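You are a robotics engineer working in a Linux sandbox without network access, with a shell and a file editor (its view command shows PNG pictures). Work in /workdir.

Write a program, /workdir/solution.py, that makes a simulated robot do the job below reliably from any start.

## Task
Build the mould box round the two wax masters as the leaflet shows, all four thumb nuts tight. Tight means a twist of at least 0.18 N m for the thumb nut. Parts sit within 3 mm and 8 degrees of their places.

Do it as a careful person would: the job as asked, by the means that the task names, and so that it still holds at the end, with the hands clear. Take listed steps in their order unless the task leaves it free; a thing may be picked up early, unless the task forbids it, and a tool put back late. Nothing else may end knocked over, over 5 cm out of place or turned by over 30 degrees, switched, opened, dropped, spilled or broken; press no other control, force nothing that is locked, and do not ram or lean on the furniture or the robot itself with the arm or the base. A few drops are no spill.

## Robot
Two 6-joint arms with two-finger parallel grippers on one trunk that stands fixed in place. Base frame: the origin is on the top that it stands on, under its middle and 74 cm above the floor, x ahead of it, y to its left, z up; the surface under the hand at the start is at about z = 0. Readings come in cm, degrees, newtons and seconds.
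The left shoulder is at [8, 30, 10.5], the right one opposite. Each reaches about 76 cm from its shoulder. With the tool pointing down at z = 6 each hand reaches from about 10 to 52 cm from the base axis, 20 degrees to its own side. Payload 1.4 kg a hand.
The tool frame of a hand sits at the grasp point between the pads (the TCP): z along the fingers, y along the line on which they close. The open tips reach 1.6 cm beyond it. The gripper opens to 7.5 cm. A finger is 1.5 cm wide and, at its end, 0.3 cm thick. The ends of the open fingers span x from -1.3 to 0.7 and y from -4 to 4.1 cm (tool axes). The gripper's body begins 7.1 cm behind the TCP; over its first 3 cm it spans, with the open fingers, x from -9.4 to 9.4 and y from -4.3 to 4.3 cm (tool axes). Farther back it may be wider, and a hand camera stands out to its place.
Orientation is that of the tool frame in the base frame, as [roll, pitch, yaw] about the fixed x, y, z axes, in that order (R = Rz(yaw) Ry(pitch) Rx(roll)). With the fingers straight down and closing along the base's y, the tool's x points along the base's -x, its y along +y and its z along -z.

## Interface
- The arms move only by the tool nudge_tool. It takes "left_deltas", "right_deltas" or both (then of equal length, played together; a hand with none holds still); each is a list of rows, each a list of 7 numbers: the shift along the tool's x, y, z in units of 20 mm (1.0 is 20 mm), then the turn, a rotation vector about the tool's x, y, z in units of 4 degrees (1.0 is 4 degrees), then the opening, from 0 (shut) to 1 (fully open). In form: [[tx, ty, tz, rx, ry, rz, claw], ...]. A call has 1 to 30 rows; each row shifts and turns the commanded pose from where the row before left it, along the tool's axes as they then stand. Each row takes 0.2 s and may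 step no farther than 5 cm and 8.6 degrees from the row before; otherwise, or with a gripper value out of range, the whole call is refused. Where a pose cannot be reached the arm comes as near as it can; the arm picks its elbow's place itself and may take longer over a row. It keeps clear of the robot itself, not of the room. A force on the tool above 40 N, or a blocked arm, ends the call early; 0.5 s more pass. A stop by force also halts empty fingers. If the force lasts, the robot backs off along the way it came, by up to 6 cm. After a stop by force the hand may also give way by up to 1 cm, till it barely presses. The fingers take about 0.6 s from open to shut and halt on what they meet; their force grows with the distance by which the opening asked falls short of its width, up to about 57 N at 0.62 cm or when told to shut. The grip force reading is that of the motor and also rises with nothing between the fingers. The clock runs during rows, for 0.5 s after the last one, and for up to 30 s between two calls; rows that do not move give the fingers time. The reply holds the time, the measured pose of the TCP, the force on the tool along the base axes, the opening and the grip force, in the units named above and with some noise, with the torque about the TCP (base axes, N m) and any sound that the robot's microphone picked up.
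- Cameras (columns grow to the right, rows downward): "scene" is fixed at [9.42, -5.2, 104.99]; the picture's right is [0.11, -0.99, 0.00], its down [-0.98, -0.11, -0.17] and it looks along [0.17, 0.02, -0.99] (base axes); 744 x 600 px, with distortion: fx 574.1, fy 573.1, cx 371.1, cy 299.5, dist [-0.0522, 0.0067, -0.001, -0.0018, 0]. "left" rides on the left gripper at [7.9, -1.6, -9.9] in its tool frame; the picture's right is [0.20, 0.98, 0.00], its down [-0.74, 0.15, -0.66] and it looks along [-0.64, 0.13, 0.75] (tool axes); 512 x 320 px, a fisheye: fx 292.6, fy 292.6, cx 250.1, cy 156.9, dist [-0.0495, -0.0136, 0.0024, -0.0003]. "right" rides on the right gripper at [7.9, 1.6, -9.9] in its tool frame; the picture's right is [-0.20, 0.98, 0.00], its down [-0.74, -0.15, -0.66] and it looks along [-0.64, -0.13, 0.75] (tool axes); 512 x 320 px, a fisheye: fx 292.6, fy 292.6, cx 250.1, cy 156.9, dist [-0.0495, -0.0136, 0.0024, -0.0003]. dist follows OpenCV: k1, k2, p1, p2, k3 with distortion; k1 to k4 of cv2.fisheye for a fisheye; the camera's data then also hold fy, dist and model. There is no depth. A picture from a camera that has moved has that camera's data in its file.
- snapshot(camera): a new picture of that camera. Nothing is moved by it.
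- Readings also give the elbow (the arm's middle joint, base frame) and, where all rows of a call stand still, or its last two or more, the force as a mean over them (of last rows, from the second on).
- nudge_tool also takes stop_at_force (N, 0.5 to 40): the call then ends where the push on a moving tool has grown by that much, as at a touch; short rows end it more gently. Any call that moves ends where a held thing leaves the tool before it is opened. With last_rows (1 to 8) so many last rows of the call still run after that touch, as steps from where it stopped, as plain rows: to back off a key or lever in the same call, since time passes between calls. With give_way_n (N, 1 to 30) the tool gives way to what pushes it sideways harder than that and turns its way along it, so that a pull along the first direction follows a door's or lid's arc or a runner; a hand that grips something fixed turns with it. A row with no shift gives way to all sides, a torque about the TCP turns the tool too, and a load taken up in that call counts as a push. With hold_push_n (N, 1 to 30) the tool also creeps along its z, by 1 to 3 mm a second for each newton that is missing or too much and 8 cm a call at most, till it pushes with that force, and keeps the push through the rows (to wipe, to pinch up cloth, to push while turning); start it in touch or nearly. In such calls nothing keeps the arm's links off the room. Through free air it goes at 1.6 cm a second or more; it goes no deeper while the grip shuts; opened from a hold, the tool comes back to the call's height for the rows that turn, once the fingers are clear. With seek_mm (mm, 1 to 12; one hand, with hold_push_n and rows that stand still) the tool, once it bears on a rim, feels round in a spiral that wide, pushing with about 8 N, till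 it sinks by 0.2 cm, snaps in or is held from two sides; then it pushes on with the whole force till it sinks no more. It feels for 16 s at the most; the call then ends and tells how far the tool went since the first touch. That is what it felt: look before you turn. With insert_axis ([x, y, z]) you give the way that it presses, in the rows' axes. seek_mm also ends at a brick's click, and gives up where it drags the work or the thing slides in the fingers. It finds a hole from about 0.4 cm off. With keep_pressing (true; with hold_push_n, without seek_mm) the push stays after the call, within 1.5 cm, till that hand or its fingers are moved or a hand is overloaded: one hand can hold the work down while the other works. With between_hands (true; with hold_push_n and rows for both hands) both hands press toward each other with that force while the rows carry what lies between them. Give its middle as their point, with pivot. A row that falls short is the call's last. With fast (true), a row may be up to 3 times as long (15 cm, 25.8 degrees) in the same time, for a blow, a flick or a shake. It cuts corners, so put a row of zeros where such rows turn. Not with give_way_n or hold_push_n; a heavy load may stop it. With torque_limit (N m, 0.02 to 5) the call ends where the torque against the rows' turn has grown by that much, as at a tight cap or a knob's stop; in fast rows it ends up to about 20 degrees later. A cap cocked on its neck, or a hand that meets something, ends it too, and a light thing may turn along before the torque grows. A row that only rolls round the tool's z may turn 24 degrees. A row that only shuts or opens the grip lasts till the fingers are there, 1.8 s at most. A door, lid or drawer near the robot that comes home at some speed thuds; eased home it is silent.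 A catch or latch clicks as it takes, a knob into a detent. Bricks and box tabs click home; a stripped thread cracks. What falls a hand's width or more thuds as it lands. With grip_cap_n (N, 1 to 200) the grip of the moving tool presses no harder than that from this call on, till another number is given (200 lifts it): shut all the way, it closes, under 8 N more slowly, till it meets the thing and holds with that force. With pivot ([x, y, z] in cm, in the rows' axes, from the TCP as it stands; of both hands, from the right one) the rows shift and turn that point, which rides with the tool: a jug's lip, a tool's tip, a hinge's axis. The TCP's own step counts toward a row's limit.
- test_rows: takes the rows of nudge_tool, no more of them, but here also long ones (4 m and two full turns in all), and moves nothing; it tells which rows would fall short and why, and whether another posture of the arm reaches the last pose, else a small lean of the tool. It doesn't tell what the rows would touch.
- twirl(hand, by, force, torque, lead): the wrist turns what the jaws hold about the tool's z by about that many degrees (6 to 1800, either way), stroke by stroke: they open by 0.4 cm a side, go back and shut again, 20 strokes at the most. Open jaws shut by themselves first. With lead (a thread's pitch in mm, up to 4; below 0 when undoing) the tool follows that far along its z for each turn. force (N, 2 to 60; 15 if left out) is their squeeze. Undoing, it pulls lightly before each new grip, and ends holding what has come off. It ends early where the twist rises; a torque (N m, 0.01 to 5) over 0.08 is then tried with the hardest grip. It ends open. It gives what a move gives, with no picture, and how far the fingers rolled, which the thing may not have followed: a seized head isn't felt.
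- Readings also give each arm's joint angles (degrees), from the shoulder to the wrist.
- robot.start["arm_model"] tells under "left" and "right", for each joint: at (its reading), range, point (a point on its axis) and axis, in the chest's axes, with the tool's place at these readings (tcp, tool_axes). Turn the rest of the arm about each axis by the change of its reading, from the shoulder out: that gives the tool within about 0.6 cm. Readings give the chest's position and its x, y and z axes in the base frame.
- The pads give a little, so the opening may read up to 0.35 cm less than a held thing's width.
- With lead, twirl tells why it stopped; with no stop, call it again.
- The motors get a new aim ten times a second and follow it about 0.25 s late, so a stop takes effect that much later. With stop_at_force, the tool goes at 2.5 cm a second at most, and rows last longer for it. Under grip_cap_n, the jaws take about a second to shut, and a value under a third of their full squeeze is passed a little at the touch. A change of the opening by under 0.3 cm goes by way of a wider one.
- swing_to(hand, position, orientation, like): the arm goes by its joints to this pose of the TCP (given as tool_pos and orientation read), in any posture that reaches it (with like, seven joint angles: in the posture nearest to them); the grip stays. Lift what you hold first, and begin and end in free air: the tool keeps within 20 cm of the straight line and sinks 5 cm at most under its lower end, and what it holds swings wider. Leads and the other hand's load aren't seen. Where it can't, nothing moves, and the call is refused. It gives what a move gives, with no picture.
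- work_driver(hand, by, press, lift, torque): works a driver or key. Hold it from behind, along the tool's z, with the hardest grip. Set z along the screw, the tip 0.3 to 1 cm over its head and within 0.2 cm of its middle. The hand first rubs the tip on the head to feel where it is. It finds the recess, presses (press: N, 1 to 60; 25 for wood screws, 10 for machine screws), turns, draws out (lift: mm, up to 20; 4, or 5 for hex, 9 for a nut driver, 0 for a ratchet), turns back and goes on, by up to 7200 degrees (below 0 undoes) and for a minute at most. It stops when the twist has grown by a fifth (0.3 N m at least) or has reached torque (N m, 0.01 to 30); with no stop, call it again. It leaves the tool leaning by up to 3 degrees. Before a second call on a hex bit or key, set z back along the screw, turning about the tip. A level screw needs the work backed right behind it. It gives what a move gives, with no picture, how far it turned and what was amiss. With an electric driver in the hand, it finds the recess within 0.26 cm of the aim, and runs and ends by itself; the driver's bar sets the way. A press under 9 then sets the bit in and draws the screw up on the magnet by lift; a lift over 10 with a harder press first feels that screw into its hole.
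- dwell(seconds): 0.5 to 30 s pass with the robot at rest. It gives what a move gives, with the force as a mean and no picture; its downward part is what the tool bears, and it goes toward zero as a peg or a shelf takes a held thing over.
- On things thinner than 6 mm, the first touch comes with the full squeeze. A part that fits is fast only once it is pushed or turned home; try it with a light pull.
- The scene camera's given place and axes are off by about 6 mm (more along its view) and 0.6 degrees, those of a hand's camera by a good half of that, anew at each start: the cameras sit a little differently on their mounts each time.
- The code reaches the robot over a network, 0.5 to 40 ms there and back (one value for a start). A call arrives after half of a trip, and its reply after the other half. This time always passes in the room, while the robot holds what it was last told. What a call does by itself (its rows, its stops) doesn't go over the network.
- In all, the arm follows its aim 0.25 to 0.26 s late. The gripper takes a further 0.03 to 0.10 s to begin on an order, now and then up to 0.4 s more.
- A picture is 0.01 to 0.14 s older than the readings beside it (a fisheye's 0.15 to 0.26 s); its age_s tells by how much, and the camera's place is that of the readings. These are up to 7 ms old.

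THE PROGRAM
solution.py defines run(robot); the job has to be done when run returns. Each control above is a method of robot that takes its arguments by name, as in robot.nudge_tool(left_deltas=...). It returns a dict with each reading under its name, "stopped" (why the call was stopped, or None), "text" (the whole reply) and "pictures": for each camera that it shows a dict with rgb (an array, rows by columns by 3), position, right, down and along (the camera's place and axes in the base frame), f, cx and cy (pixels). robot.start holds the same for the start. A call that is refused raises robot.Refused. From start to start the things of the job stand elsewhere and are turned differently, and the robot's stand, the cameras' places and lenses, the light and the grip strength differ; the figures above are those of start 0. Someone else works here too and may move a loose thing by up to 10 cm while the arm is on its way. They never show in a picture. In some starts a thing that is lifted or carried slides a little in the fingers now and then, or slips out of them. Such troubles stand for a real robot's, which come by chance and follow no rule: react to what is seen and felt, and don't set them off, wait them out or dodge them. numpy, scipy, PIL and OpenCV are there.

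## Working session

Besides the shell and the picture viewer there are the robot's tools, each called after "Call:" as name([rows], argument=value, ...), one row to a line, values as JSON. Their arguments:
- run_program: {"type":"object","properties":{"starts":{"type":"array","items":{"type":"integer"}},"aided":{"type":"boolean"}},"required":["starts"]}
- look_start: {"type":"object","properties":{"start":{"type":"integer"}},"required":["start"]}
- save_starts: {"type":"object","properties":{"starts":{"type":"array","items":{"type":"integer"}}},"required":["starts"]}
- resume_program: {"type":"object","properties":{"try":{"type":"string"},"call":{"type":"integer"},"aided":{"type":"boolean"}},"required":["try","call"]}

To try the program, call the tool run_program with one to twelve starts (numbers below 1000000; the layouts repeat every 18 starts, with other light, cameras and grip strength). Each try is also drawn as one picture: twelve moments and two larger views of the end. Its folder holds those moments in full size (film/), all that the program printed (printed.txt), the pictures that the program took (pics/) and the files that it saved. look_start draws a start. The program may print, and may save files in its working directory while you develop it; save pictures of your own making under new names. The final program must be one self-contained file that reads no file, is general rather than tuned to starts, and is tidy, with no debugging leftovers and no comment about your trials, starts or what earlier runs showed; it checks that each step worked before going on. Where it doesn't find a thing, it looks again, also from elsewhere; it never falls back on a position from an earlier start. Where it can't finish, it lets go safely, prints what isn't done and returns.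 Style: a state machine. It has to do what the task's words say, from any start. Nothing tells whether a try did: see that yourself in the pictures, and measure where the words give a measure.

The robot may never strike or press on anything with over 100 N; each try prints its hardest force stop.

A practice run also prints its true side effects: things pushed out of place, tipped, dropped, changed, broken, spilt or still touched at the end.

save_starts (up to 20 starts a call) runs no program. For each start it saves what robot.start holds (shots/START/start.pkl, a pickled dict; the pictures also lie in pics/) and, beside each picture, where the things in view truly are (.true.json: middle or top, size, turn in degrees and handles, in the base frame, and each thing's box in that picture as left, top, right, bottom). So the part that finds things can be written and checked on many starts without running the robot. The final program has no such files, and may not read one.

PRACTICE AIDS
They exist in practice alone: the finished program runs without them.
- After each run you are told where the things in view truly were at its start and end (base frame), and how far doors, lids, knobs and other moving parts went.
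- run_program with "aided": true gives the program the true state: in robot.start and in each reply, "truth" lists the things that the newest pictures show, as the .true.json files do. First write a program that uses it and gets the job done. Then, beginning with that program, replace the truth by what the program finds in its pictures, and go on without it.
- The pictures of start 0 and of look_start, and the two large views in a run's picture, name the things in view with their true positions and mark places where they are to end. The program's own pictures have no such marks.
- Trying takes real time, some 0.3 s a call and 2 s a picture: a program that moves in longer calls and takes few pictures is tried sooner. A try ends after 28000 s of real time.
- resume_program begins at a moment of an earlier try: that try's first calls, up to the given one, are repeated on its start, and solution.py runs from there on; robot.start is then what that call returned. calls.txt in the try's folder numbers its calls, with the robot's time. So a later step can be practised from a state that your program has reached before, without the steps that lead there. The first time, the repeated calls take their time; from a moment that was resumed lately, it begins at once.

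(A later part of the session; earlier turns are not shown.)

```bash
cd /workdir/dev; cat src/p5*; cat src/p6*
```

```text
# ======================================================================================
# The kinds of things, how they are gripped, and where they belong
# ======================================================================================

@dataclass(eq=False)
class Kind:
    name: str
    boxes: list
    edges: object = None
    folds: int = 2                  # in so many turns about its z it is the same
    holds: list = ()                # poses of the tool in its frame, each with a cost
    width: float = 0.0              # between the pads
    room: float = 2.0               # by which the fingers stand wider on the way in
    squeeze: float = 30.0
    entry: float = 0.0              # above its seat, where it meets what guides it
    caught: float = 0.3             # above its seat, from where it can only slide into it
    rise: float = 7.5               # above its seat, where it clears all that is there
    held_edges: object = None
    stands: object = None           # for a part that has fallen over: its kind when it stands,
    onto: object = None             # its kind after the next tip toward its feet,
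    tips: list = ()                 # and its poses, in that kind's frame, from which it settles so

    @property
    def part(self):
        return self.stands or self


@dataclass(eq=False)
class Thing:
    kind: Kind
    T: np.ndarray
    trust: float = 0.0
    floor: float = 0.0              # the height of what it stands on, or None if that is not known

    @property
    def boxes(self):
        return [box.at(self.T) for box in self.kind.boxes]

    @property
    def place(self):
        return self.T[:3, 3]

    @property
    def middle(self):
        return np.mean([box.T[:3, 3] for box in self.boxes], axis=0)


@dataclass(eq=False)
class Seat:
    kind: Kind
    T: np.ndarray                   # in the plate's frame
    filled: bool = False
    proud: float = 0.0              # by which a nut still stands above it
    loose: bool = False             # a nut that is not known to be tight

    @property
    def done(self):
        return self.filled and not self.loose


def holds_at(places, best):
    tilts = (-45, -38, -30, -20, -10, 0, 10, 20, 30, 38, 45, 52)
    return [(tool_pose(p, 0, tilt), cost + abs(tilt - best) / 25) for p, cost in places for tilt in tilts]


def wall_kind(name, length):
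    return Kind(name, [block(length, 0.4, 0, 4.4)], wall_edges(length, False), 2, holds_at([((3.3 - length / 2, 0, 4.1), 0)], 15),
                width=0.4, room=1.6, squeeze=55, entry=4.5, caught=2.8, rise=5.4, held_edges=wall_edges(length, True))


ROSE = Kind("rose", [drum(3.7, 0, 2.6)], rose_edges, 24, holds_at([((0, 0, 2.2), 0)], 10), width=3.6, entry=0.65)
DAISY = Kind("daisy", [drum(3.8, 0, 2.2)], daisy_edges, 24, holds_at([((0, 0, 2.1), 0)], 10), width=3.7, entry=0.65)
POST = Kind("post", [block(2.2, 2.2, 0, 4.5)], post_edges, 4, holds_at([((0, 0, 3.6), 0), ((0, 0, 2.6), 0.4)], 10),
            width=2.2, squeeze=50, entry=6.53, caught=2.8, rise=9.0)
LONG_WALL, SHORT_WALL = WALLS = wall_kind("long wall", 10.5), wall_kind("short wall", 6.5)
FRAME = Kind("frame", FRAME_BARS, frame_edges, 2,
             holds_at([((x, y, z), abs(x) / 3 + z - 1.15) for x in (0, -1.7, 1.7) for y in (4.2, -4.2) for z in (1.15, 1.75)], 15),
             width=2.0, room=1.8, squeeze=50, entry=2.03, caught=1.1, rise=4.0)
NUT = Kind("nut", [drum(2.5, 0, 1.6)], nut_edges, 24, holds_at([((0, 0, 1.9), 0)], 0), width=2.5, squeeze=45, entry=1.23, rise=3.7)
WALL_REST = Kind("wall rest", [block(13, 16.5, 0, 0.8)] + [block(6, 1.4, 0, 1.8, 0, y) for y in (-6.3, -2.1, 2.1, 6.3)])
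FRAME_REST = Kind("frame rest", [block(1.2, 13.4, 0, 1.2, x) for x in (3.5, -3.5)] + [block(7, 2, 0, 1.2)])
LEAFLET = Kind("leaflet", [Box(pose(ry(rad(22)), (-2.4, 0, 0)) @ pose(None, (4, 0, 15)), np.array([4, 21.3, 16]))])
THREAD_START, THREAD_PITCH = 0.8, 0.13


def seen_at(model, T):
    """The model of a thing that lies at T."""
    return lambda eye: turned(model(apply(inv(T), eye)), T)


def tip_holds(point, yaws, tilts, lowest):
    """Holds with the ends of the pads at a point, but with no corner of the fingers below lowest."""
    holds = []
    for yaw, tilt in product(yaws, tilts):
        T = tool_pose(point, yaw, tilt) @ pose(None, (0.2, 0, -0.9))
        holds.append((moved(T, max(0, lowest - apply(T, [(0.5, 0, 1.6), (-0.8, 0, 1.45)])[:, 2].min()) * Z), abs(tilt) / 40))
    return holds


def fallen_kinds(part, edges, bodies, waist, stances):
    """A kind for each stance (its tilt and folds) of a part that has fallen over. It is gripped at the height waist."""
    def resting(tilt):
        T = pose(ry(rad(tilt))) @ pose(None, -waist * Z)
        return moved(T, -apply(T, np.vstack(bodies))[:, 2].min() * Z)

    kinds = {0: part}
    for tilt, folds in stances:
        T, onto = resting(tilt), 90 if tilt > 90 else 0
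        holds = tip_holds(apply(T, waist * Z), (0, 180), (-40, -32, -24, -10, 0, 10, 24, 36, 44, 52), 0.1)
        kinds[tilt] = Kind("fallen " + part.name, [box.at(T) for box in part.boxes], seen_at(edges, T), folds, holds, part.width, 1.6, part.squeeze,
                           rise=4.0, stands=part, onto=kinds[onto], tips=[resting(onto + short) @ inv(T) for short in (0, 7, 14)])
    return list(kinds.values())[1:]


def flat_kind(wall):
    """A wall that lies on its face. It is gripped across its height, near an end."""
    box, T = wall.boxes[0], pose(rx(np.pi / 2), (0, 2.2, 0.2))
    holds = [hold for end in (1, -1) for hold in tip_holds((end * (box.half[0] - 1.2), 0, -1), (0,), (-10, 0, 10, 20, 30), -0.2)]
    return Kind("fallen " + wall.name, [box.at(T)], silhouette([box.at(T).points(20)], (0, 0.3, -0.7)), 2, holds, 4.4, 1.4, 30,
                rise=2.0, stands=wall, onto=wall, tips=[inv(T)])


FALLEN = {ROSE: fallen_kinds(ROSE, silhouette(ROSE_BODIES, (0, 0.5, -0.3)), ROSE_BODIES, 1.8, [(75, 1)]),
          DAISY: fallen_kinds(DAISY, silhouette(DAISY_BODIES, COOLER), DAISY_BODIES, 1.38, [(66, 1)]),
          POST: fallen_kinds(POST, fallen_post_edges, [POST.boxes[0].points(20)], 2.25, [(90, 2)]),
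          NUT: fallen_kinds(NUT, fallen_nut_edges, NUT_BODIES, 1.07, [(38, 1), (90, 1), (180, 24)]),
          **{wall: [flat_kind(wall)] for wall in WALLS}}


def leaflet_steps():
    """The seats, step by step. Within a step the order is free."""
    return [[Seat(kind, upright(*pin, PLATE_TOP)) for kind, pin in zip((ROSE, DAISY), PINS)],
            [Seat(POST, upright(*stud, PLATE_TOP)) for stud in STUDS],
            [Seat(LONG_WALL, upright(x, 0, PLATE_TOP, np.pi / 2)) for x in (4, -4)]
            + [Seat(SHORT_WALL, upright(0, y, PLATE_TOP)) for y in (6, -6)],
            [Seat(FRAME, upright(0, 0, 6.1, np.pi / 2))],
            [Seat(NUT, upright(*stud, 6.9), proud=THREAD_START, loose=True) for stud in STUDS]]


# ======================================================================================
# Planning
# ======================================================================================

@cache
def hand_points(side, gap):
    """Points on the surface of the gripper and of its camera, in the tool's frame."""
    points = []
    for z in (1.62, 1.2, 0.6, 0, -0.6, -1.2, -1.9, -2.6, -3.3, -4, -4.7):
        back = np.interp(z, (-4.6, -3.5, -2.2, 1.4, 1.62), (-9, -6, -4, -0.8, -0.3))
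        thick = np.interp(z, (-4.6, -0.97, 1.62), (2.25, 0.73, 0.31))
        points += [(x, sign * (gap / 2 + y), z) for x in np.linspace(back, 0.5, int((0.5 - back) / 0.8) + 2)
                   for sign in (-1, 1) for y in (0, thick)]
    points += [(x, y, -5.5) for x in np.linspace(-9.4, 0.6, 10) for y in np.linspace(-4.6, 4.6, 9)]
    points += [(x, y, z) for x in (-9.4, -4.4, 0.6) for y in (-4.6, 0, 4.6) for z in (-8, -11, -15, -20)]
    camera = Box(pose(None, (8.6, -1.6 * SIDES[side], -10.6)), np.full(3, 1.6)).points(1.6)
    return np.vstack([points, camera, [(x, -0.2 * x * SIDES[side], -10.5) for x in (2, 3.5, 5, 6.5)]])


def clearance(points, boxes):
    """The least distance of points from boxes and from the table, up to 3 cm."""
    low, high = points.min(axis=0) - 3, points.max(axis=0) + 3
    least = min(3.0, points[:, 2].min() + 0.5)
    for box in boxes:
        if (box.bounds[1] > low).all() and (box.bounds[0] < high).all():
            least = min(least, box.distance(points).min())
    return least


def arm_room(side, q, T, points, boxes):
    """The clearance of points of the tool at T, of the wrist and of the elbow."""
    joints = [frame[:3, 3] + 6 * way for frame in links(side, q)[2:4] for way in (X, Y, -X, -Y)]
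    return min(clearance(apply(T, points), boxes), clearance(np.array(joints), boxes))


def within_reach(arm, T):
    """The pose T, leaning outward as little as it takes where the wrist cannot bend so far."""
    for _ in range(3):
        q = arm.joints(T, 1)[0]
        excess = q[3] - JOINT_HIGH[3] + rad(4.5)
        if excess < rad(0.3):
            break
        T = pose(turn_by(-1.2 * excess * rz(q[0])[:, 1]) @ T[:3, :3], T[:3, 3])
    return T


def backed(arm, T, rise):
    """A pose drawn back along the fingers till it is so much higher."""
    return within_reach(arm, T @ pose(None, (0, 0, rise / min(T[2, 2], -0.6))))


def strain(arm, poses, gap, boxes):
    """A cost for how near the poses come to the joints' limits and to the boxes; infinite if too near."""
    postures = [arm.joints(T, 1) for T in poses]
    margin = min(15.0, *(margin for _, margin in postures))
    if margin < 3:
        return np.inf
    room = min(arm_room(arm.side, q, T, hand_points(arm.side, gap), boxes) for T, (q, _) in zip(poses, postures))
    return np.inf if room < 0.15 else 6 / margin + 0.5 / min(room, 1.5) + 0.2 * abs(postures[0][0][5])


def taking_strain(arm, kind, T, boxes):
    if joints_for(arm.side, T)[1] < -12:
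        return np.inf
    poses = [within_reach(arm, T), backed(arm, T, 6), backed(arm, T, 3), backed(arm, moved(T, 2 * Z), 4.5)]
    leaning = deg(norm(step_between(T, poses[0])[3:]))
    return np.inf if leaning > 11 else leaning / 3 + strain(arm, poses, kind.width + kind.room, boxes)


def putting_strain(arm, kind, T, boxes):
    poses = [T, moved(T, kind.rise * Z)]
    return np.inf if any(joints_for(arm.side, T)[1] < -8 for T in poses) else strain(arm, poses, kind.width + 0.9, boxes)


def turns_of(kind, T):
    """The poses in which a thing at T is the same."""
    return [T @ pose(rz(2 * np.pi * k / kind.folds)) for k in range(kind.folds)]


def spin_range(arm, place, hold, boxes):
    """The widest sweep, clockwise, of a hand that holds a nut there: its first and last turn of the nut's frame."""
    yaws = rad(np.arange(200, -201, -10)) + np.arctan2(*(place - arm_base(arm.side))[1::-1])
    free = [putting_strain(arm, NUT, upright(*place, yaw) @ hold, boxes) < 3 for yaw in yaws]
    ends = np.flatnonzero(np.diff(np.r_[False, free, False])).reshape(-1, 2)
    first, after = max(ends, key=lambda run: run[1] - run[0], default=(0, 1))
    return yaws[first], yaws[after - 1]


def ways_to(q0, q1):
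    """Ways between two postures, first the straight one, then higher, wider and nearer arcs."""
    share = np.linspace(0, 1, 49)[:, None]
    yield q0 + (q1 - q0) * share
    level = q0 + (q1 - q0) * (1 - np.cos(np.pi * np.clip((share - 0.08) / 0.84, 0, 1))) / 2
    height = np.sin(np.pi * np.minimum(np.minimum(share, 1 - share) / 0.5, 0.5))
    for shoulder, elbow in ((4, 0), (8, 0), (13, 0), (0, -12), (0, -25), (20, 8), (30, 20), (45, 35)):
        yield np.clip(level + height * rad([0, -shoulder, elbow, 0, 0, 0]), JOINT_LOW + 0.01, JOINT_HIGH - 0.01)


def paced(side, way, pace=4.0):
    """Joint angles along a way, one set a row."""
    tools = [links(side, q)[-1] for q in way]
    steps = np.array([step_between(A, B) for A, B in zip(tools, tools[1:])])
    rows = np.r_[0, np.cumsum(np.maximum(norm(steps[:, :3], axis=1) / pace, deg(norm(steps[:, 3:], axis=1)) / 7.5) + 1e-6)]
    speed = np.minimum(1, np.minimum(*[np.arange(1, int(rows[-1]) + 5)[::k] for k in (1, -1)]) / 3.5)
    at = np.cumsum(speed) / speed.sum() * rows[-1]
    return np.array([np.interp(at, rows, joint) for joint in way.T]).T


def way_between(arm, T, points, boxes, wanted=1.3):
    """Joint angles on which the points of the tool's frame reach the pose T clear of the boxes, or None."""
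    goal, margin = arm.joints(T)
    if margin < 0:
        return None

    def room(tool, q):
        return min(arm_room(arm.side, q, tool, points, boxes), body_room(arm.side, q, tool) + wanted)

    ends = [(room(tool, q), tool[:3, 3]) for tool, q in ((arm.T, arm.q), (T, goal))]
    best, least_lack = None, np.inf
    for way in ways_to(arm.q, goal):
        lack = 0.0
        for q in way:
            tool = arm.calibration.tool(arm.side, q, arm.play)
            need = min(wanted, *(free - 0.1 + 0.2 * norm(tool[:3, 3] - place) for free, place in ends))
            free = room(tool, q)
            lack = max(lack, need - free if free > min(need - 0.15, 0.4) else np.inf)
            if lack >= least_lack:
                break
        else:
            best, least_lack = way, lack
            if lack == 0:
                break
    return None if best is None else paced(arm.side, best)


# ======================================================================================
# Finding things on the table
# ======================================================================================

CELL = 0.5
CELLS = np.stack(np.meshgrid(np.arange(2, 68, CELL), np.arange(-56, 62, CELL), [0.0], indexing="ij"), -1)[:, :, 0]
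# Kind, its tint, the height of the middle of its patch, and the least and most area of that patch.
PATCHES = [(ROSE, "red", 1.5, 5, 15), (DAISY, "yellow", 1.2, 7.5, 17), (NUT, "yellow", 0.9, 3, 8.5), (POST, "pale", 4.5, 0.9, 9),
           (POST, "slit", 3.0, 0.3, 5)]


def tints(view):
    """Masks of the pixels by their colour beside that of the table."""
    uv = view.project(CELLS[8:-24:4, 16:-32:4])
    colours = sample(view.colour, uv)[view.shows(uv)]
    colours = colours[np.abs(colours[:, 2] - np.median(colours[:, 2])) < 0.2] if len(colours) else np.zeros((1, 3))
    table = np.median(colours[colours[:, 1] >= np.percentile(colours[:, 1], 60)], axis=0)
    light, green, warm = np.moveaxis(cv2.GaussianBlur(view.colour - table.astype(np.float32), (0, 0), 0.8), -1, 0)
    grey = (green < -0.1) & (np.abs(warm) < 0.25)
    return {"table": (green > -0.1) & (np.abs(warm) < 0.22), "grey": grey, "pale": grey & (light > -0.25),
            "yellow": (green > 0.15) & (warm > 0.5), "red": (green < -0.4) & (warm > 0.2),
            "wood": (green < 0.15) & (green > -0.45) & (warm > 0.3), "blue": warm < -0.35,
            "slit": (cv2.morphologyEx(light, cv2.MORPH_BLACKHAT, np.ones((9, 9))) > 0.45) & (np.abs(warm) < 0.3)}


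def in_sight(view, points, hiders):
    """Which points the view shows, and not too flatly."""
    rays = points - view.T[:3, 3]
    shown = view.shows(view.project(points)) & (-rays[..., 2] > 0.4 * norm(rays, axis=-1))
    shown[shown] = unhidden(points[shown], view.T[:3, 3], hiders)
    return shown


def from_above(views, tint, z):
    """For each cell at the height z, the share of the views that show this tint there, and of those that show the table."""
    votes = np.zeros((3,) + CELLS.shape[:2])
    for view in views:
        uv, shown = view.project(CELLS + z * Z), in_sight(view, CELLS + z * Z, view.hiders)
        votes += shown * np.array([sample(view.tints[name].astype(np.float32), uv) for name in (tint, "table")] + [shown])
    return votes[:2] / np.maximum(votes[2], 1)


def stencil(inner, outer, yaw):
    """Weights of cells: 1 within a rectangle, and -1 from there to a larger one."""
    reach = np.arange(-int(norm(outer) / 2 / CELL), int(norm(outer) / 2 / CELL) + 1) * CELL
    places = np.abs(np.stack(np.meshgrid(reach, reach, indexing="ij"), -1) @ rz(yaw)[:2, :2])
    inside = [np.clip((np.divide(size, 2) - places) / CELL + 0.5, 0, 1).prod(axis=-1) for size in (inner, outer)]
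    return (2 * inside[0] - inside[1]).astype(np.float32)


def find_rectangle(views, tint, z, size, yaws, least, allowed=True):
    """The pose of a rectangle of this tint with the table round it, or None."""
    share, table = from_above(views, tint, z)
    evidence = np.clip(share - 2 * table, -1, 1).astype(np.float32)
    best = None
    for yaw in rad(yaws):
        weights = stencil(size, np.add(size, 3), yaw)
        score = cv2.filter2D(evidence, -1, weights / np.abs(weights).sum(), borderType=cv2.BORDER_CONSTANT) * allowed
        if score.max() > least:
            best, least = upright(*CELLS.reshape(-1, 3)[score.argmax()], yaw), score.max()
    return best


def left_edge(views):
    """How far the table reaches on the left, where the room's wall stands."""
    grey, table = from_above(views, "grey", 0)
    return CELLS[0, np.argmax(np.cumsum((table - 2 * grey + 0.01)[20:].sum(axis=0) * (CELLS[0, :, 1] > 38))), 1]


def fit_upright(view, kind, T, shift, turn, search):
    """Fits a thing that stands at about T. A post or a rose is tried at several turns if turn is None."""
    turns = {POST: (0, 30, 60), ROSE: (0, 18, 36, 54)}.get(kind, (0,)) if turn is None else (0,)
    doubt = spread([shift, shift, 0.1], [0.3, 0.3, turn or 12])
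    fits = [fit_edges(view, kind.edges, T @ pose(rz(rad(by))), doubt, search, (5, 3, 2, 2), view.hiders) for by in turns]
    return max(fits, key=lambda fit: fit.agreement)


def sighting(view, kind, fit):
    """A fit as a thing. It counts the more the nearer and the better it was seen."""
    return Thing(kind, upright(*fit.T[:3, 3], heading(fit.T)), fit.agreement * fit.share / norm(fit.T[:3, 3] - view.T[:3, 3]))


def small_things(view):
    """The masters, nuts and posts that stand on the table in this view."""
    found = []
    for kind, tint, z, least, most in PATCHES:
        mask = cv2.morphologyEx(view.tints[tint].astype(np.uint8) & view.open, cv2.MORPH_CLOSE, np.ones((5, 5)))
        _, _, stats, centres = cv2.connectedComponentsWithStats(mask)
        places = view.on_level(centres[1:], z)
        distances = norm(places - view.T[:3, 3], axis=1)
        areas = stats[1:, cv2.CC_STAT_AREA] * (distances / view.focal[0]) ** 2
        for x, y, _ in places[(areas > least) & (areas < most) & (distances < 55) & in_sight(view, places, view.hiders)]:
            if any(norm(thing.place[:2] - (x, y)) < 2 for thing in found):
                continue
            fit = fit_upright(view, kind, upright(x, y), 1.0, None, 12 if tint == "slit" else 9)
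            if fit.agreement > 0.55 and fit.share > 0.6:
                found.append(sighting(view, kind, fit))
    return found


def is_gone(view, thing):
    """Whether the view shows plainly that a small thing is no longer there."""
    for kind, tint, z, *_ in PATCHES:
        if kind is thing.kind and norm(thing.place - view.T[:3, 3]) < 40:
            points = thing.place + [(x, y, z) for x, y in product(np.linspace(-1.8, 1.8, 10), repeat=2)]
            return in_sight(view, points, view.hiders).all() and sample(view.tints[tint].astype(np.float32), view.project(points)[None]).sum() < 2
    return False


def best_sighting(views, kind, T):
    """The best that the four nearest views of the place T show of such a thing there; its trust is 0 if that is poor."""
    views = sorted((view for view in views if in_sight(view, T[None, :3, 3] + Z, view.hiders)[0]),
                   key=lambda view: norm(view.T[:3, 3] - T[:3, 3]))[:4]
    fits = [(view, fit_upright(view, kind, T, 0.4, 3, 9)) for view in views]
    return max((sighting(view, kind, fit) for view, fit in fits if fit.agreement > 0.45),
               key=lambda thing: thing.trust, default=Thing(kind, T))


def find_frame(views):
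    """The frame, and its rest if it lies on that."""
    T = find_rectangle(views, "blue", 1.5, (14.4, 10.4), range(0, 180, 5), 0.3)
    if T is None:
        return []
    frame = max((best_sighting(views, FRAME, moved(T, z * Z)) for z in (1.2, 0)), key=lambda thing: thing.trust)
    rest = Thing(FRAME_REST, moved(frame.T, -frame.place[2] * Z))
    return [] if not frame.trust else [frame, rest] if frame.place[2] > 0.6 else [frame]


def find_walls(views):
    """The walls' rest and the walls that stand in its slots, the long ones at one end and the short at the other."""
    T = find_rectangle(views, "wood", 0.4, (13, 16.5), np.arange(0, 180, 2.5), 0.5)
    if T is None:
        return []
    slots = list(zip((LONG_WALL, LONG_WALL, SHORT_WALL, SHORT_WALL), (6.3, 2.1, -2.1, -6.3)))
    walls = max(([best_sighting(views, kind, T @ upright(0, end * y, 0.8)) for kind, y in slots] for end in (1, -1)),
                key=lambda walls: sum(wall.trust for wall in walls))
    return [Thing(WALL_REST, T)] + [wall for wall in walls if wall.trust]


SPOTS = CELLS[6:-4:6, 6:-12:6].reshape(-1, 3) + 2 * Z


@cache
def lookouts(arm):
    """Poses of the open hand to look from: each with its joint angles, and with how well it shows each of the spots."""
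    view, sign = arm.view(Shot(arm.side, arm.robot.start["pictures"][arm.side], arm.q, arm.play, FULL_GAP)), SIDES[arm.side]
    view.open = cv2.erode(view.open, np.ones((23, 23)))
    found = []
    for x, y, z, yaw, tilt, roll in product((20, 28, 36), (0, 9, 18, 27, 36), (15, 21), range(-120, 121, 30), (-30, -15, 0, 15), (-15, 0, 15)):
        T = tool_pose((x, sign * y, z), yaw, tilt, roll)
        q, margin = joints_for(arm.side, T)
        if margin > 12:
            view.T = T @ arm.mount
            distances = norm(SPOTS - view.T[:3, 3], axis=1)
            found.append((T, q, in_sight(view, SPOTS, arm_boxes(arm.side, q)[:2]) * np.clip((54 - distances) / 24, 0, 0.85)))
    return [np.array(column, np.float32) for column in zip(*found)]
```

```bash
cd /workdir/dev; cat src/p7*; sed -n 1,200p src/p8*
```

```text
# ======================================================================================
# The cell: the arms, and all that is known of what stands round them
# ======================================================================================

ROBOT = [drum(9, 0, 100)] + [box for y in (30, -30) for box in (block(9, 20, 0, 0.6, 6, y), drum(8, 0, 12, 6, y))]
LOW_AIR = block(200, 200, 0, 4.6)


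def side_wall(y):
    return block(300, 20, 0, 100, 0, y + 10)


def viewpoint(target, yaw, tilt, distance):
    """The tool's pose at which its camera sees a target ahead of the fingers."""
    R = tool_pose((0, 0, 0), yaw, tilt)[:3, :3]
    return pose(R, target - R @ (np.array([7.9, 0, -9.9]) + distance * np.array([-0.44, 0, 0.9])))


class Trouble(Exception):
    """A step did not work."""


class Cell:
    def __init__(self, robot):
        self.robot, self.calibration = robot, Calibration()
        self.arms = {side: Arm(robot, side, self.calibration) for side in SIDES}
        self.steps = leaflet_steps()
        self.room = [block(200, 200, 0, 8.5), block(20, 200, 0, 45, 61), side_wall(42)]    # till it has been seen
        self.plate_known = False
        self.things, self.held = [], None
        self.shots, self.wanted = [], None

    @property
    def seats(self):
        return [seat for step in self.steps for seat in step]

    def pose_of(self, seat):
        return self.calibration.plate @ moved(seat.T, seat.proud * Z)

    def other(self, arm):
        return next(other for other in self.arms.values() if other is not arm)

    def fixtures(self):
        """The boxes of the robot's stand, of the plate and of what is built on it."""
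        built = [box for seat in self.seats if seat.filled for box in Thing(seat.kind, self.pose_of(seat)).boxes]
        return ROBOT + built + [box.at(self.calibration.plate) for box in PLATE_BOXES if self.plate_known]

    def obstacles(self, arm, but=None):
        """What an arm has to keep clear of while the other is parked."""
        other = self.other(arm).side
        loose = [box for thing in self.things if thing is not but for box in thing.boxes]
        parked = arm_boxes(other, joints_for(other, self.parking(other))[0], 1.6) + [block(11.6, 22.6, 0, 8, *arm_base(other)[:2])]
        return self.room + self.fixtures() + loose + parked

    # ---- moving ----

    @staticmethod
    def parking(side):
        return tool_pose((24, 33 * SIDES[side], 18), 0, 12)

    def is_parked(self, arm):
        return near(arm.T, self.parking(arm.side), 2, 10)

    def park(self, arm):
        if not self.is_parked(arm):
            self.travel(arm, self.parking(arm.side))

    def use(self, arm):
        self.park(self.other(arm))
        return arm

    def travel(self, arm, T):
        """Goes to T through free air, if need be by way of the parking pose."""
        points = [hand_points(arm.side, round(arm.gap, 1))] + [box.points() for box in (self.held.boxes if self.held else [])]
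        way = way_between(arm, T, np.vstack(points), self.obstacles(arm) + [LOW_AIR])
        if way is not None:
            return self.expect(arm.follow(way))
        if self.is_parked(arm) or near(T, self.parking(arm.side), 2, 10) or arm.joints(T)[1] < 0:
            raise Trouble("there is no free way")
        self.park(arm)
        return self.travel(arm, T)

    @staticmethod
    def expect(stopped):
        if stopped:
            raise Trouble(stopped)

    # ---- seeing ----

    def shoot(self, arm):
        shot, other = arm.shoot(), self.other(arm)
        shot.hiders = arm_boxes(arm.side, arm.q)[:2] + arm_boxes(other.side, other.q)
        return shot

    def view(self, shot, clear=False):
        """A shot as a view. What stands in the way is left out, unless clear is asked for."""
        view = self.arms[shot.side].view(shot)
        view.hiders += ROBOT if clear else self.fixtures() + [box for thing in self.things if thing.kind is LEAFLET for box in thing.boxes]
        return view

    def viewpoints(self, arm, target):
        """Free poses from which the camera of the open hand sees a target, each with its joint angles."""
        boxes, found = self.obstacles(arm), []
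        for yaw, tilt, distance in product(range(-150, 151, 20), (0, 12, 24, 36), (21, 26)):
            T = viewpoint(target, yaw, tilt, distance)
            q, margin = arm.joints(T)
            if margin > 5 and arm_room(arm.side, q, T, hand_points(arm.side, FULL_GAP), boxes) > 1.3:
                found.append((T, q))
        return found

    def looks_at(self, arm, target, count):
        """Shots of a target, one after another, from near poses at different sides of it."""
        views = self.viewpoints(arm, target)
        while views and count:
            T = min(views, key=lambda view: np.abs(view[1] - arm.q).max())[0]
            views, count = [view for view in views if not near(view[0], T, 100, 45)], count - 1
            self.travel(arm, T)
            arm.set_gap(FULL_GAP)
            yield self.shoot(arm)

    def want(self, weights):
        """Begins a new look round, with a weight for each spot of the table."""
        self.shots, self.wanted = [], weights / weights.sum()

    def look_out(self, last):
        """Takes a shot from where the wanted spots show best, by the last arm if it will do. None if little is left to see."""
        options = []
        for arm in self.arms.values():
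            poses, postures, shown = lookouts(arm)
            gains = shown @ self.wanted
            merits = gains / (1 + 0.25 * np.abs(postures - arm.q).max(axis=1)) * (1 if arm is last else 0.4)
            options += [(merits[k], arm, poses[k].astype(float), postures[k], shown[k]) for k in np.flatnonzero(gains > 0.008)]
        for _, arm, T, q, shown in sorted(options, key=lambda option: -option[0]):
            if arm_room(arm.side, q, T, hand_points(arm.side, FULL_GAP), self.obstacles(arm)) > 2:
                self.wanted = self.wanted * (1 - shown)
                if self.use(arm).gap < FULL_GAP - 0.3:
                    arm.set_gap(FULL_GAP)
                self.travel(arm, T)
                self.shots.append(self.shoot(arm))
                return self.shots[-1]
        return None

    def notice(self, view):
        """Brings the list of small things up to date with a view."""
        self.things = [thing for thing in self.things if not is_gone(view, thing)]
        for seen in small_things(view):
            known = min((thing for thing in self.things if thing.kind is seen.kind),
                        key=lambda thing: norm(thing.place - seen.place), default=None)
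            off = norm(known.place - seen.place) if known else np.inf
            if PLATE_BOXES[0].at(self.calibration.plate).distance(seen.place) < 0.3:
                continue
            if off > 2.5:
                self.things.append(seen)
            elif seen.trust > 0.8 * known.trust:
                known.T, known.trust = seen.T, seen.trust
        daisies = [thing.place for thing in self.things if thing.kind is DAISY]     # a part of one may pass for a nut
        self.things = [thing for thing in self.things if thing.kind is not NUT or all(norm(thing.place - at) > 2.6 for at in daisies)]

    def find_large(self):
        """Looks in the shots for the frame and the walls, as far as they are missing."""
        for finder, kinds in ((find_frame, {FRAME}), (find_walls, set(WALLS))):
            if kinds & set(self.missing()):
                found = finder([self.view(shot) for shot in self.shots])
                if any(thing.kind in kinds for thing in found):
                    renewed = {thing.kind for thing in found}
                    self.things = [thing for thing in self.things if thing.kind not in renewed] + found

    def missing(self):
        """The kinds of which fewer are known than seats are left."""
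        return list(Counter(seat.kind for seat in self.seats if not seat.filled) - Counter(thing.kind for thing in self.things))

    def assembly_edges(self, eye):
        """The edges of the plate, and of what is fixed to it well enough to steer by."""
        def bare(kind):
            return [tuple(seat.T[:2, 3]) for seat in self.seats if seat.kind is kind and not seat.filled]

        edges = [plate_edges(eye)] + [model(eye, studs) for model, studs in ((stud_edges, bare(NUT)), (shank_edges, bare(POST))) if studs]
        edges += [turned(post_edges(apply(inv(seat.T), eye)), seat.T) for seat in self.seats if seat.kind is POST and seat.filled]
        return np.vstack(edges)

    def sight(self, arm, shot, search=0):
        """Corrects the calibration by what a new shot shows of the plate."""
        view, calibration = arm.view(shot), self.calibration
        for box in self.held.boxes if self.held else []:
            view.cover(box.points(20), arm.T)
        hiders = [box for thing in self.things for box in thing.boxes] + self.fixtures()
        fit = fit_edges(view, self.assembly_edges, calibration.plate, 4 * calibration.plate_doubt(arm.side, arm.q, arm.play),
                        search, (10, 7, 5, 3, 2, 2) if search else (5, 3, 2, 2), hiders)
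        before = inv(calibration.plate) @ arm.T  # dev
        if fit.agreement > 0.55:
            calibration.learn(arm.side, arm.q, arm.play, fit)
        note("sight %.2f share %.2f" % (fit.agreement, fit.share), (inv(calibration.plate) @ arm.T - before)[:3, 3])  # dev
        return fit.agreement > 0.55

    def locate(self, arm, view, thing, search):
        """Finds the exact pose of a thing close to the hand. A wall may lean in its slot; its top is what counts."""
        kind, level = thing.kind, 0.07 + self.calibration.level_doubt(arm.side, arm.q, arm.play, thing.T)
        top, leans = (pose(None, 3.6 * Z), rad([0, 9, -9])) if kind in WALLS else (np.eye(4), [0])
        guess, A = upright(*thing.place[:2], self.level_of(thing), heading(thing.T)), carry_over(inv(top))
        doubt = A @ spread([0.5, 0.5, level], [2 if kind in WALLS else 0.3, 0.3, 10 if kind is ROSE else 3]) @ A.T
        fit = max((fit_edges(view, kind.edges, guess @ tip, doubt, reach, (5, 3, 2, 2), view.hiders, thing.T @ tip)
                   for tip in (top @ pose(rx(by)) @ inv(top) for by in leans) for reach in (0, search // 2, search)),
                  key=lambda fit: fit.agreement - 0.06 * norm((fit.T @ top - guess @ top)[:2, 3]))
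        note("locate %.2f share %.2f level %.2f z %.2f lean %.1f" % (fit.agreement, fit.share, level, fit.T[2, 3], lean(fit.T)), fit.T[:3, 3] - thing.place)  # dev
        if fit.agreement > 0.45:
            thing.T, thing.trust = upright(*(fit.T @ top)[:3, 3], heading(fit.T)) @ inv(top), sighting(view, kind, fit).trust
        return fit.agreement > 0.45

    @staticmethod
    def level_of(thing):
        return 0.8 if thing.kind in WALLS else 1.2 if thing.kind is FRAME and thing.place[2] > 0.6 else 0.0


# ======================================================================================
# The job: a state machine. Each state does one step, checks it, and returns the next state.
# ======================================================================================

MOST_TROUBLES, MOST_SEARCHES = 30, 3
AIMS = [(0, 0), (0, 0), (0.17, 0), (-0.17, 0), (0, 0.17), (0, -0.17), (0.33, 0), (-0.33, 0)]
WALL_AIMS = [(0.2, 0), (0.38, 0), (0.02, 0), (0.2, 0.12), (0.2, -0.12), (0.55, 0), (-0.15, 0)]
SPIN_HEIGHT, SPIN_GAP, SPIN_SQUEEZE = 2.1, NUT.width + 1.4, 25
SNUG_TWIST, TIGHT_TWIST = 0.1, 0.33
ASKEW = rad(20)


@dataclass
class Task:
    """One carry of a thing: to its seat or, with none, to a place on the table that suits the next grip."""
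    cost: float
    arm: Arm
    thing: Thing
    hold: np.ndarray                # the tool in the frame of the grip
    yaw: float                      # of that frame, before the carry; the fingers square up a post that stands askew of it
    goal: np.ndarray                # that frame afterwards, in the plate's frame
    seat: Seat = None
    sweep: float = 0.0              # by which the hand can turn a nut there
    gripped: np.ndarray = None      # the thing in the tool's frame, as long as it does not slide
    failures: int = 0

    @property
    def frame(self):
        """The thing's pose, turned as near to the planned yaw as its shape allows."""
        turn, step = self.yaw - heading(self.thing.T), 2 * np.pi / self.thing.kind.folds
        return self.thing.T @ pose(rz(turn if self.thing.kind.folds > 4 else round(turn / step) * step))

    @property
    def tool(self):
        turn = (self.yaw - heading(self.frame) + np.pi) % (2 * np.pi) - np.pi
        return self.frame @ pose(rz(round(turn / ASKEW) * ASKEW if self.thing.kind is POST else 0)) @ self.hold


class Job(Cell):
    def __init__(self, robot):
        super().__init__(robot)
        self.arm, self.task = self.arms["left"], None
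        self.troubles, self.searches, self.shunned, self.retried = 0, 0, [], False

    def step(self, state):
        try:
            return state()
        except (Trouble, self.robot.Refused) as trouble:
            print("%s: %s" % (state.__name__, str(trouble)[:70]))
            note("TROUBLE", trouble)  # dev
            self.troubles += 1
            return self.recover if self.troubles < MOST_TROUBLES else self.finish

    # ---- getting to know the table ----

    def survey(self):
        """Finds where the cameras sit, and takes pictures of the whole table."""
        for arm in self.arms.values():
            self.park(arm)
            for yaw in (-30, 30, -60, 60):
                if arm.find_mount():
                    break
                self.travel(arm, tool_pose((28, 20 * SIDES[arm.side], 18), yaw))
            else:
                raise Trouble("the fingers do not show")
            self.park(arm)
        self.want(np.ones(len(SPOTS)))
        while self.look_out(self.arm):
            self.arm = self.arms[self.shots[-1].side]
        return self.find_plate

    def find_plate(self):
        views = [self.view(shot) for shot in self.shots]
        T = find_rectangle(views, "grey", PLATE_TOP, (14, 18), range(-40, 41, 4), 0.3, CELLS[..., 0] < 46)
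        if T is None:
            raise Trouble("the plate does not show")
        self.calibration.guess_plate(T, 2.0, 3.0)
        return self.calibrate

    def calibrate(self):
        """Has each hand look at the plate from the sides that tell most about its errors."""
        calibration = self.calibration
        for arm in (self.arm, self.other(self.arm)):
            self.arm = self.use(arm)
            views, good = self.viewpoints(arm, calibration.plate[:3, 3] + Z), 0
            while good < 6 and views:
                told = [np.linalg.slogdet(calibration.plate_doubt(arm.side, q, arm.play))[1] - (1 if good else 8) * np.abs(q - arm.q).max()
                        for _, q in views]
                self.travel(arm, views.pop(int(np.argmax(told)))[0])
                self.shots.append(self.shoot(arm))
                good += self.sight(arm, self.shots[-1], (45, 30, 24, 24, 12, 12)[good])
            if good < 6:
                raise Trouble("the plate does not show well")
        return self.take_stock

    def take_stock(self):
        views = [self.view(shot) for shot in self.shots]
        leaflet = find_rectangle(views, "grey", 0, (4, 42), range(-20, 21, 2), 0.15, CELLS[..., 0] > 46)
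        if leaflet is None:
            raise Trouble("the leaflet does not show")
        self.things, self.plate_known = [Thing(LEAFLET, leaflet)], True
        self.room = [side_wall(left_edge(views) - 1), block(20, 300, 0, 100, 81)]
        for shot in self.shots:
            self.notice(self.view(shot))
        self.find_large()
        note("stock", self.calibration.x[-3:], leaflet[:2, 3], left_edge(views), [(t.kind.name, t.place[:2].round(1).tolist()) for t in self.things])  # dev
        self.want(np.ones(len(SPOTS)))
        return self.choose

    def search(self):
        """Looks for what is missing: first near where it was, then everywhere."""
        shot = self.look_out(self.arm)
        if shot is None:
            self.searches += 1
            self.want(np.random.default_rng(self.searches).random(len(SPOTS)) ** 3)
            return self.choose
        self.arm = self.arms[shot.side]
        self.notice(self.view(shot))
        self.find_large()
        return self.choose

    def lose(self, thing, place):
        if thing in self.things:
            self.things.remove(thing)
        self.held, self.searches = None, 0
        self.want(np.exp(-norm(SPOTS[:, :2] - place[:2], axis=1) ** 2 / 120) + 0.01)

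    # ---- choosing ----

    def choose(self):
        """Picks the next thing to do in the first step of the leaflet that is not done."""
        seats = next(([seat for seat in step if not seat.done] for step in self.steps if not all(seat.done for seat in step)), None)
        if seats is None:
            return self.finish if self.retried else self.doubt_nuts
        if any(seat.filled for seat in seats):
            return self.reach_nut
        if self.missing() and self.searches < MOST_SEARCHES:
            return self.search
        things = [thing for thing in self.things if any(thing.kind is seat.kind for seat in seats)]
        takes = [self.takes(thing) for thing in things]
        puts = [self.puts(seat.kind, self.pose_of(seat), seat) for seat in seats]
        tasks = [[self.join(thing, take, put, seat) for seat, put in zip(seats, puts)] for thing, take in zip(things, takes)]
        costs = np.array([[task.cost if task else 30 + 30 * (thing.kind is not seat.kind) for task, seat in zip(row, seats)]
                          for row, thing in zip(tasks, things)]).reshape(len(things), len(seats))
        for i, k in sorted(zip(*linear_sum_assignment(costs)), key=lambda pair: costs[pair]):
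            self.task = tasks[i][k]
            if costs[i, k] > 6:
                self.task = self.relay(things[i], takes[i], seats[k], puts[k], costs[i, k]) or self.task
            if self.task:
                task = self.task  # dev
                note("task", task.thing.kind.name, task.thing.place, task.arm.side, "cost %.1f tilt %d" % (task.cost, 180 - lean(task.hold)), task.goal[:3, 3], "sweep %d" % deg(task.sweep), "seat" if task.seat else "RELAY")  # dev
                return self.approach
        return self.finish

    def dislike(self, arm, T):
        """A cost for a pose like those that have led to trouble."""
        return sum(3 * near(T, bad, 2, 18) + near(T, bad, 3, 180) for side, bad in self.shunned if side == arm.side)

    def takes(self, thing):
        """For each arm and hold, the cost and the frame of the best grip on a thing."""
        found, slack = {}, (0, 1, -1) if thing.kind is POST else (0,)
        for arm in self.arms.values():
            boxes = self.obstacles(arm, thing)
            frames = [(T @ pose(rz(by * ASKEW)), 2 * abs(by)) for T in turns_of(thing.kind, thing.T) for by in slack]
            for k, (hold, cost) in enumerate(thing.kind.holds):
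                found[arm, k] = min(((cost + askew + taking_strain(arm, thing.kind, T @ hold, boxes) + self.dislike(arm, T @ hold), T)
                                     for T, askew in frames), key=lambda option: option[0])
        return found

    def puts(self, kind, goal, seat=None, but=None):
        """For each arm and hold, the cost, the frame and the sweep of the best way to put such a thing down there."""
        found = {}
        for arm in self.arms.values():
            boxes = self.obstacles(arm, but)
            for k, (hold, _) in enumerate(kind.holds):
                if seat and kind is NUT:
                    first, last = spin_range(arm, goal[:3, 3], hold, boxes)
                    T = upright(*goal[:3, 3], first)
                    sweep = first - last
                    options = [(4 / sweep + 8 * max(0, 1.9 - sweep) if sweep > 0.8 else np.inf, T, sweep)]
                else:
                    options = [(putting_strain(arm, kind, T @ hold, boxes), T, 0.0) for T in turns_of(kind, goal)]
                found[arm, k] = min(((cost + self.dislike(arm, T @ hold), T, sweep) for cost, T, sweep in options), key=lambda option: option[0])
        return found

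    def join(self, thing, takes, puts, seat=None):
        """The cheapest task in which one hold does for taking and for putting, or None."""
        if seat and seat.kind is not thing.kind:
            return None
        cost, (arm, k) = min(((takes[key][0] + puts[key][0] + 0.3 * (key[0] is not self.arm), key) for key in takes), key=lambda option: option[0])
        goal = inv(self.calibration.plate) @ puts[arm, k][1]
        return None if cost == np.inf else Task(cost, arm, thing, thing.kind.holds[k][0], heading(takes[arm, k][1]), goal, seat, puts[arm, k][2])

    def free_places(self, thing):
        """Poses on the table with room for a thing and the fingers, those between the arms first."""
        boxes = [box for box in self.obstacles(self.arm, thing) if box.bounds[0][2] < 5]
        size = max(norm(box.points(20)[:, :2], axis=1).max() for box in thing.kind.boxes)
        places = SPOTS[np.min([box.distance(SPOTS - 1.5 * Z) for box in boxes], axis=0) > size + 2.5]
```

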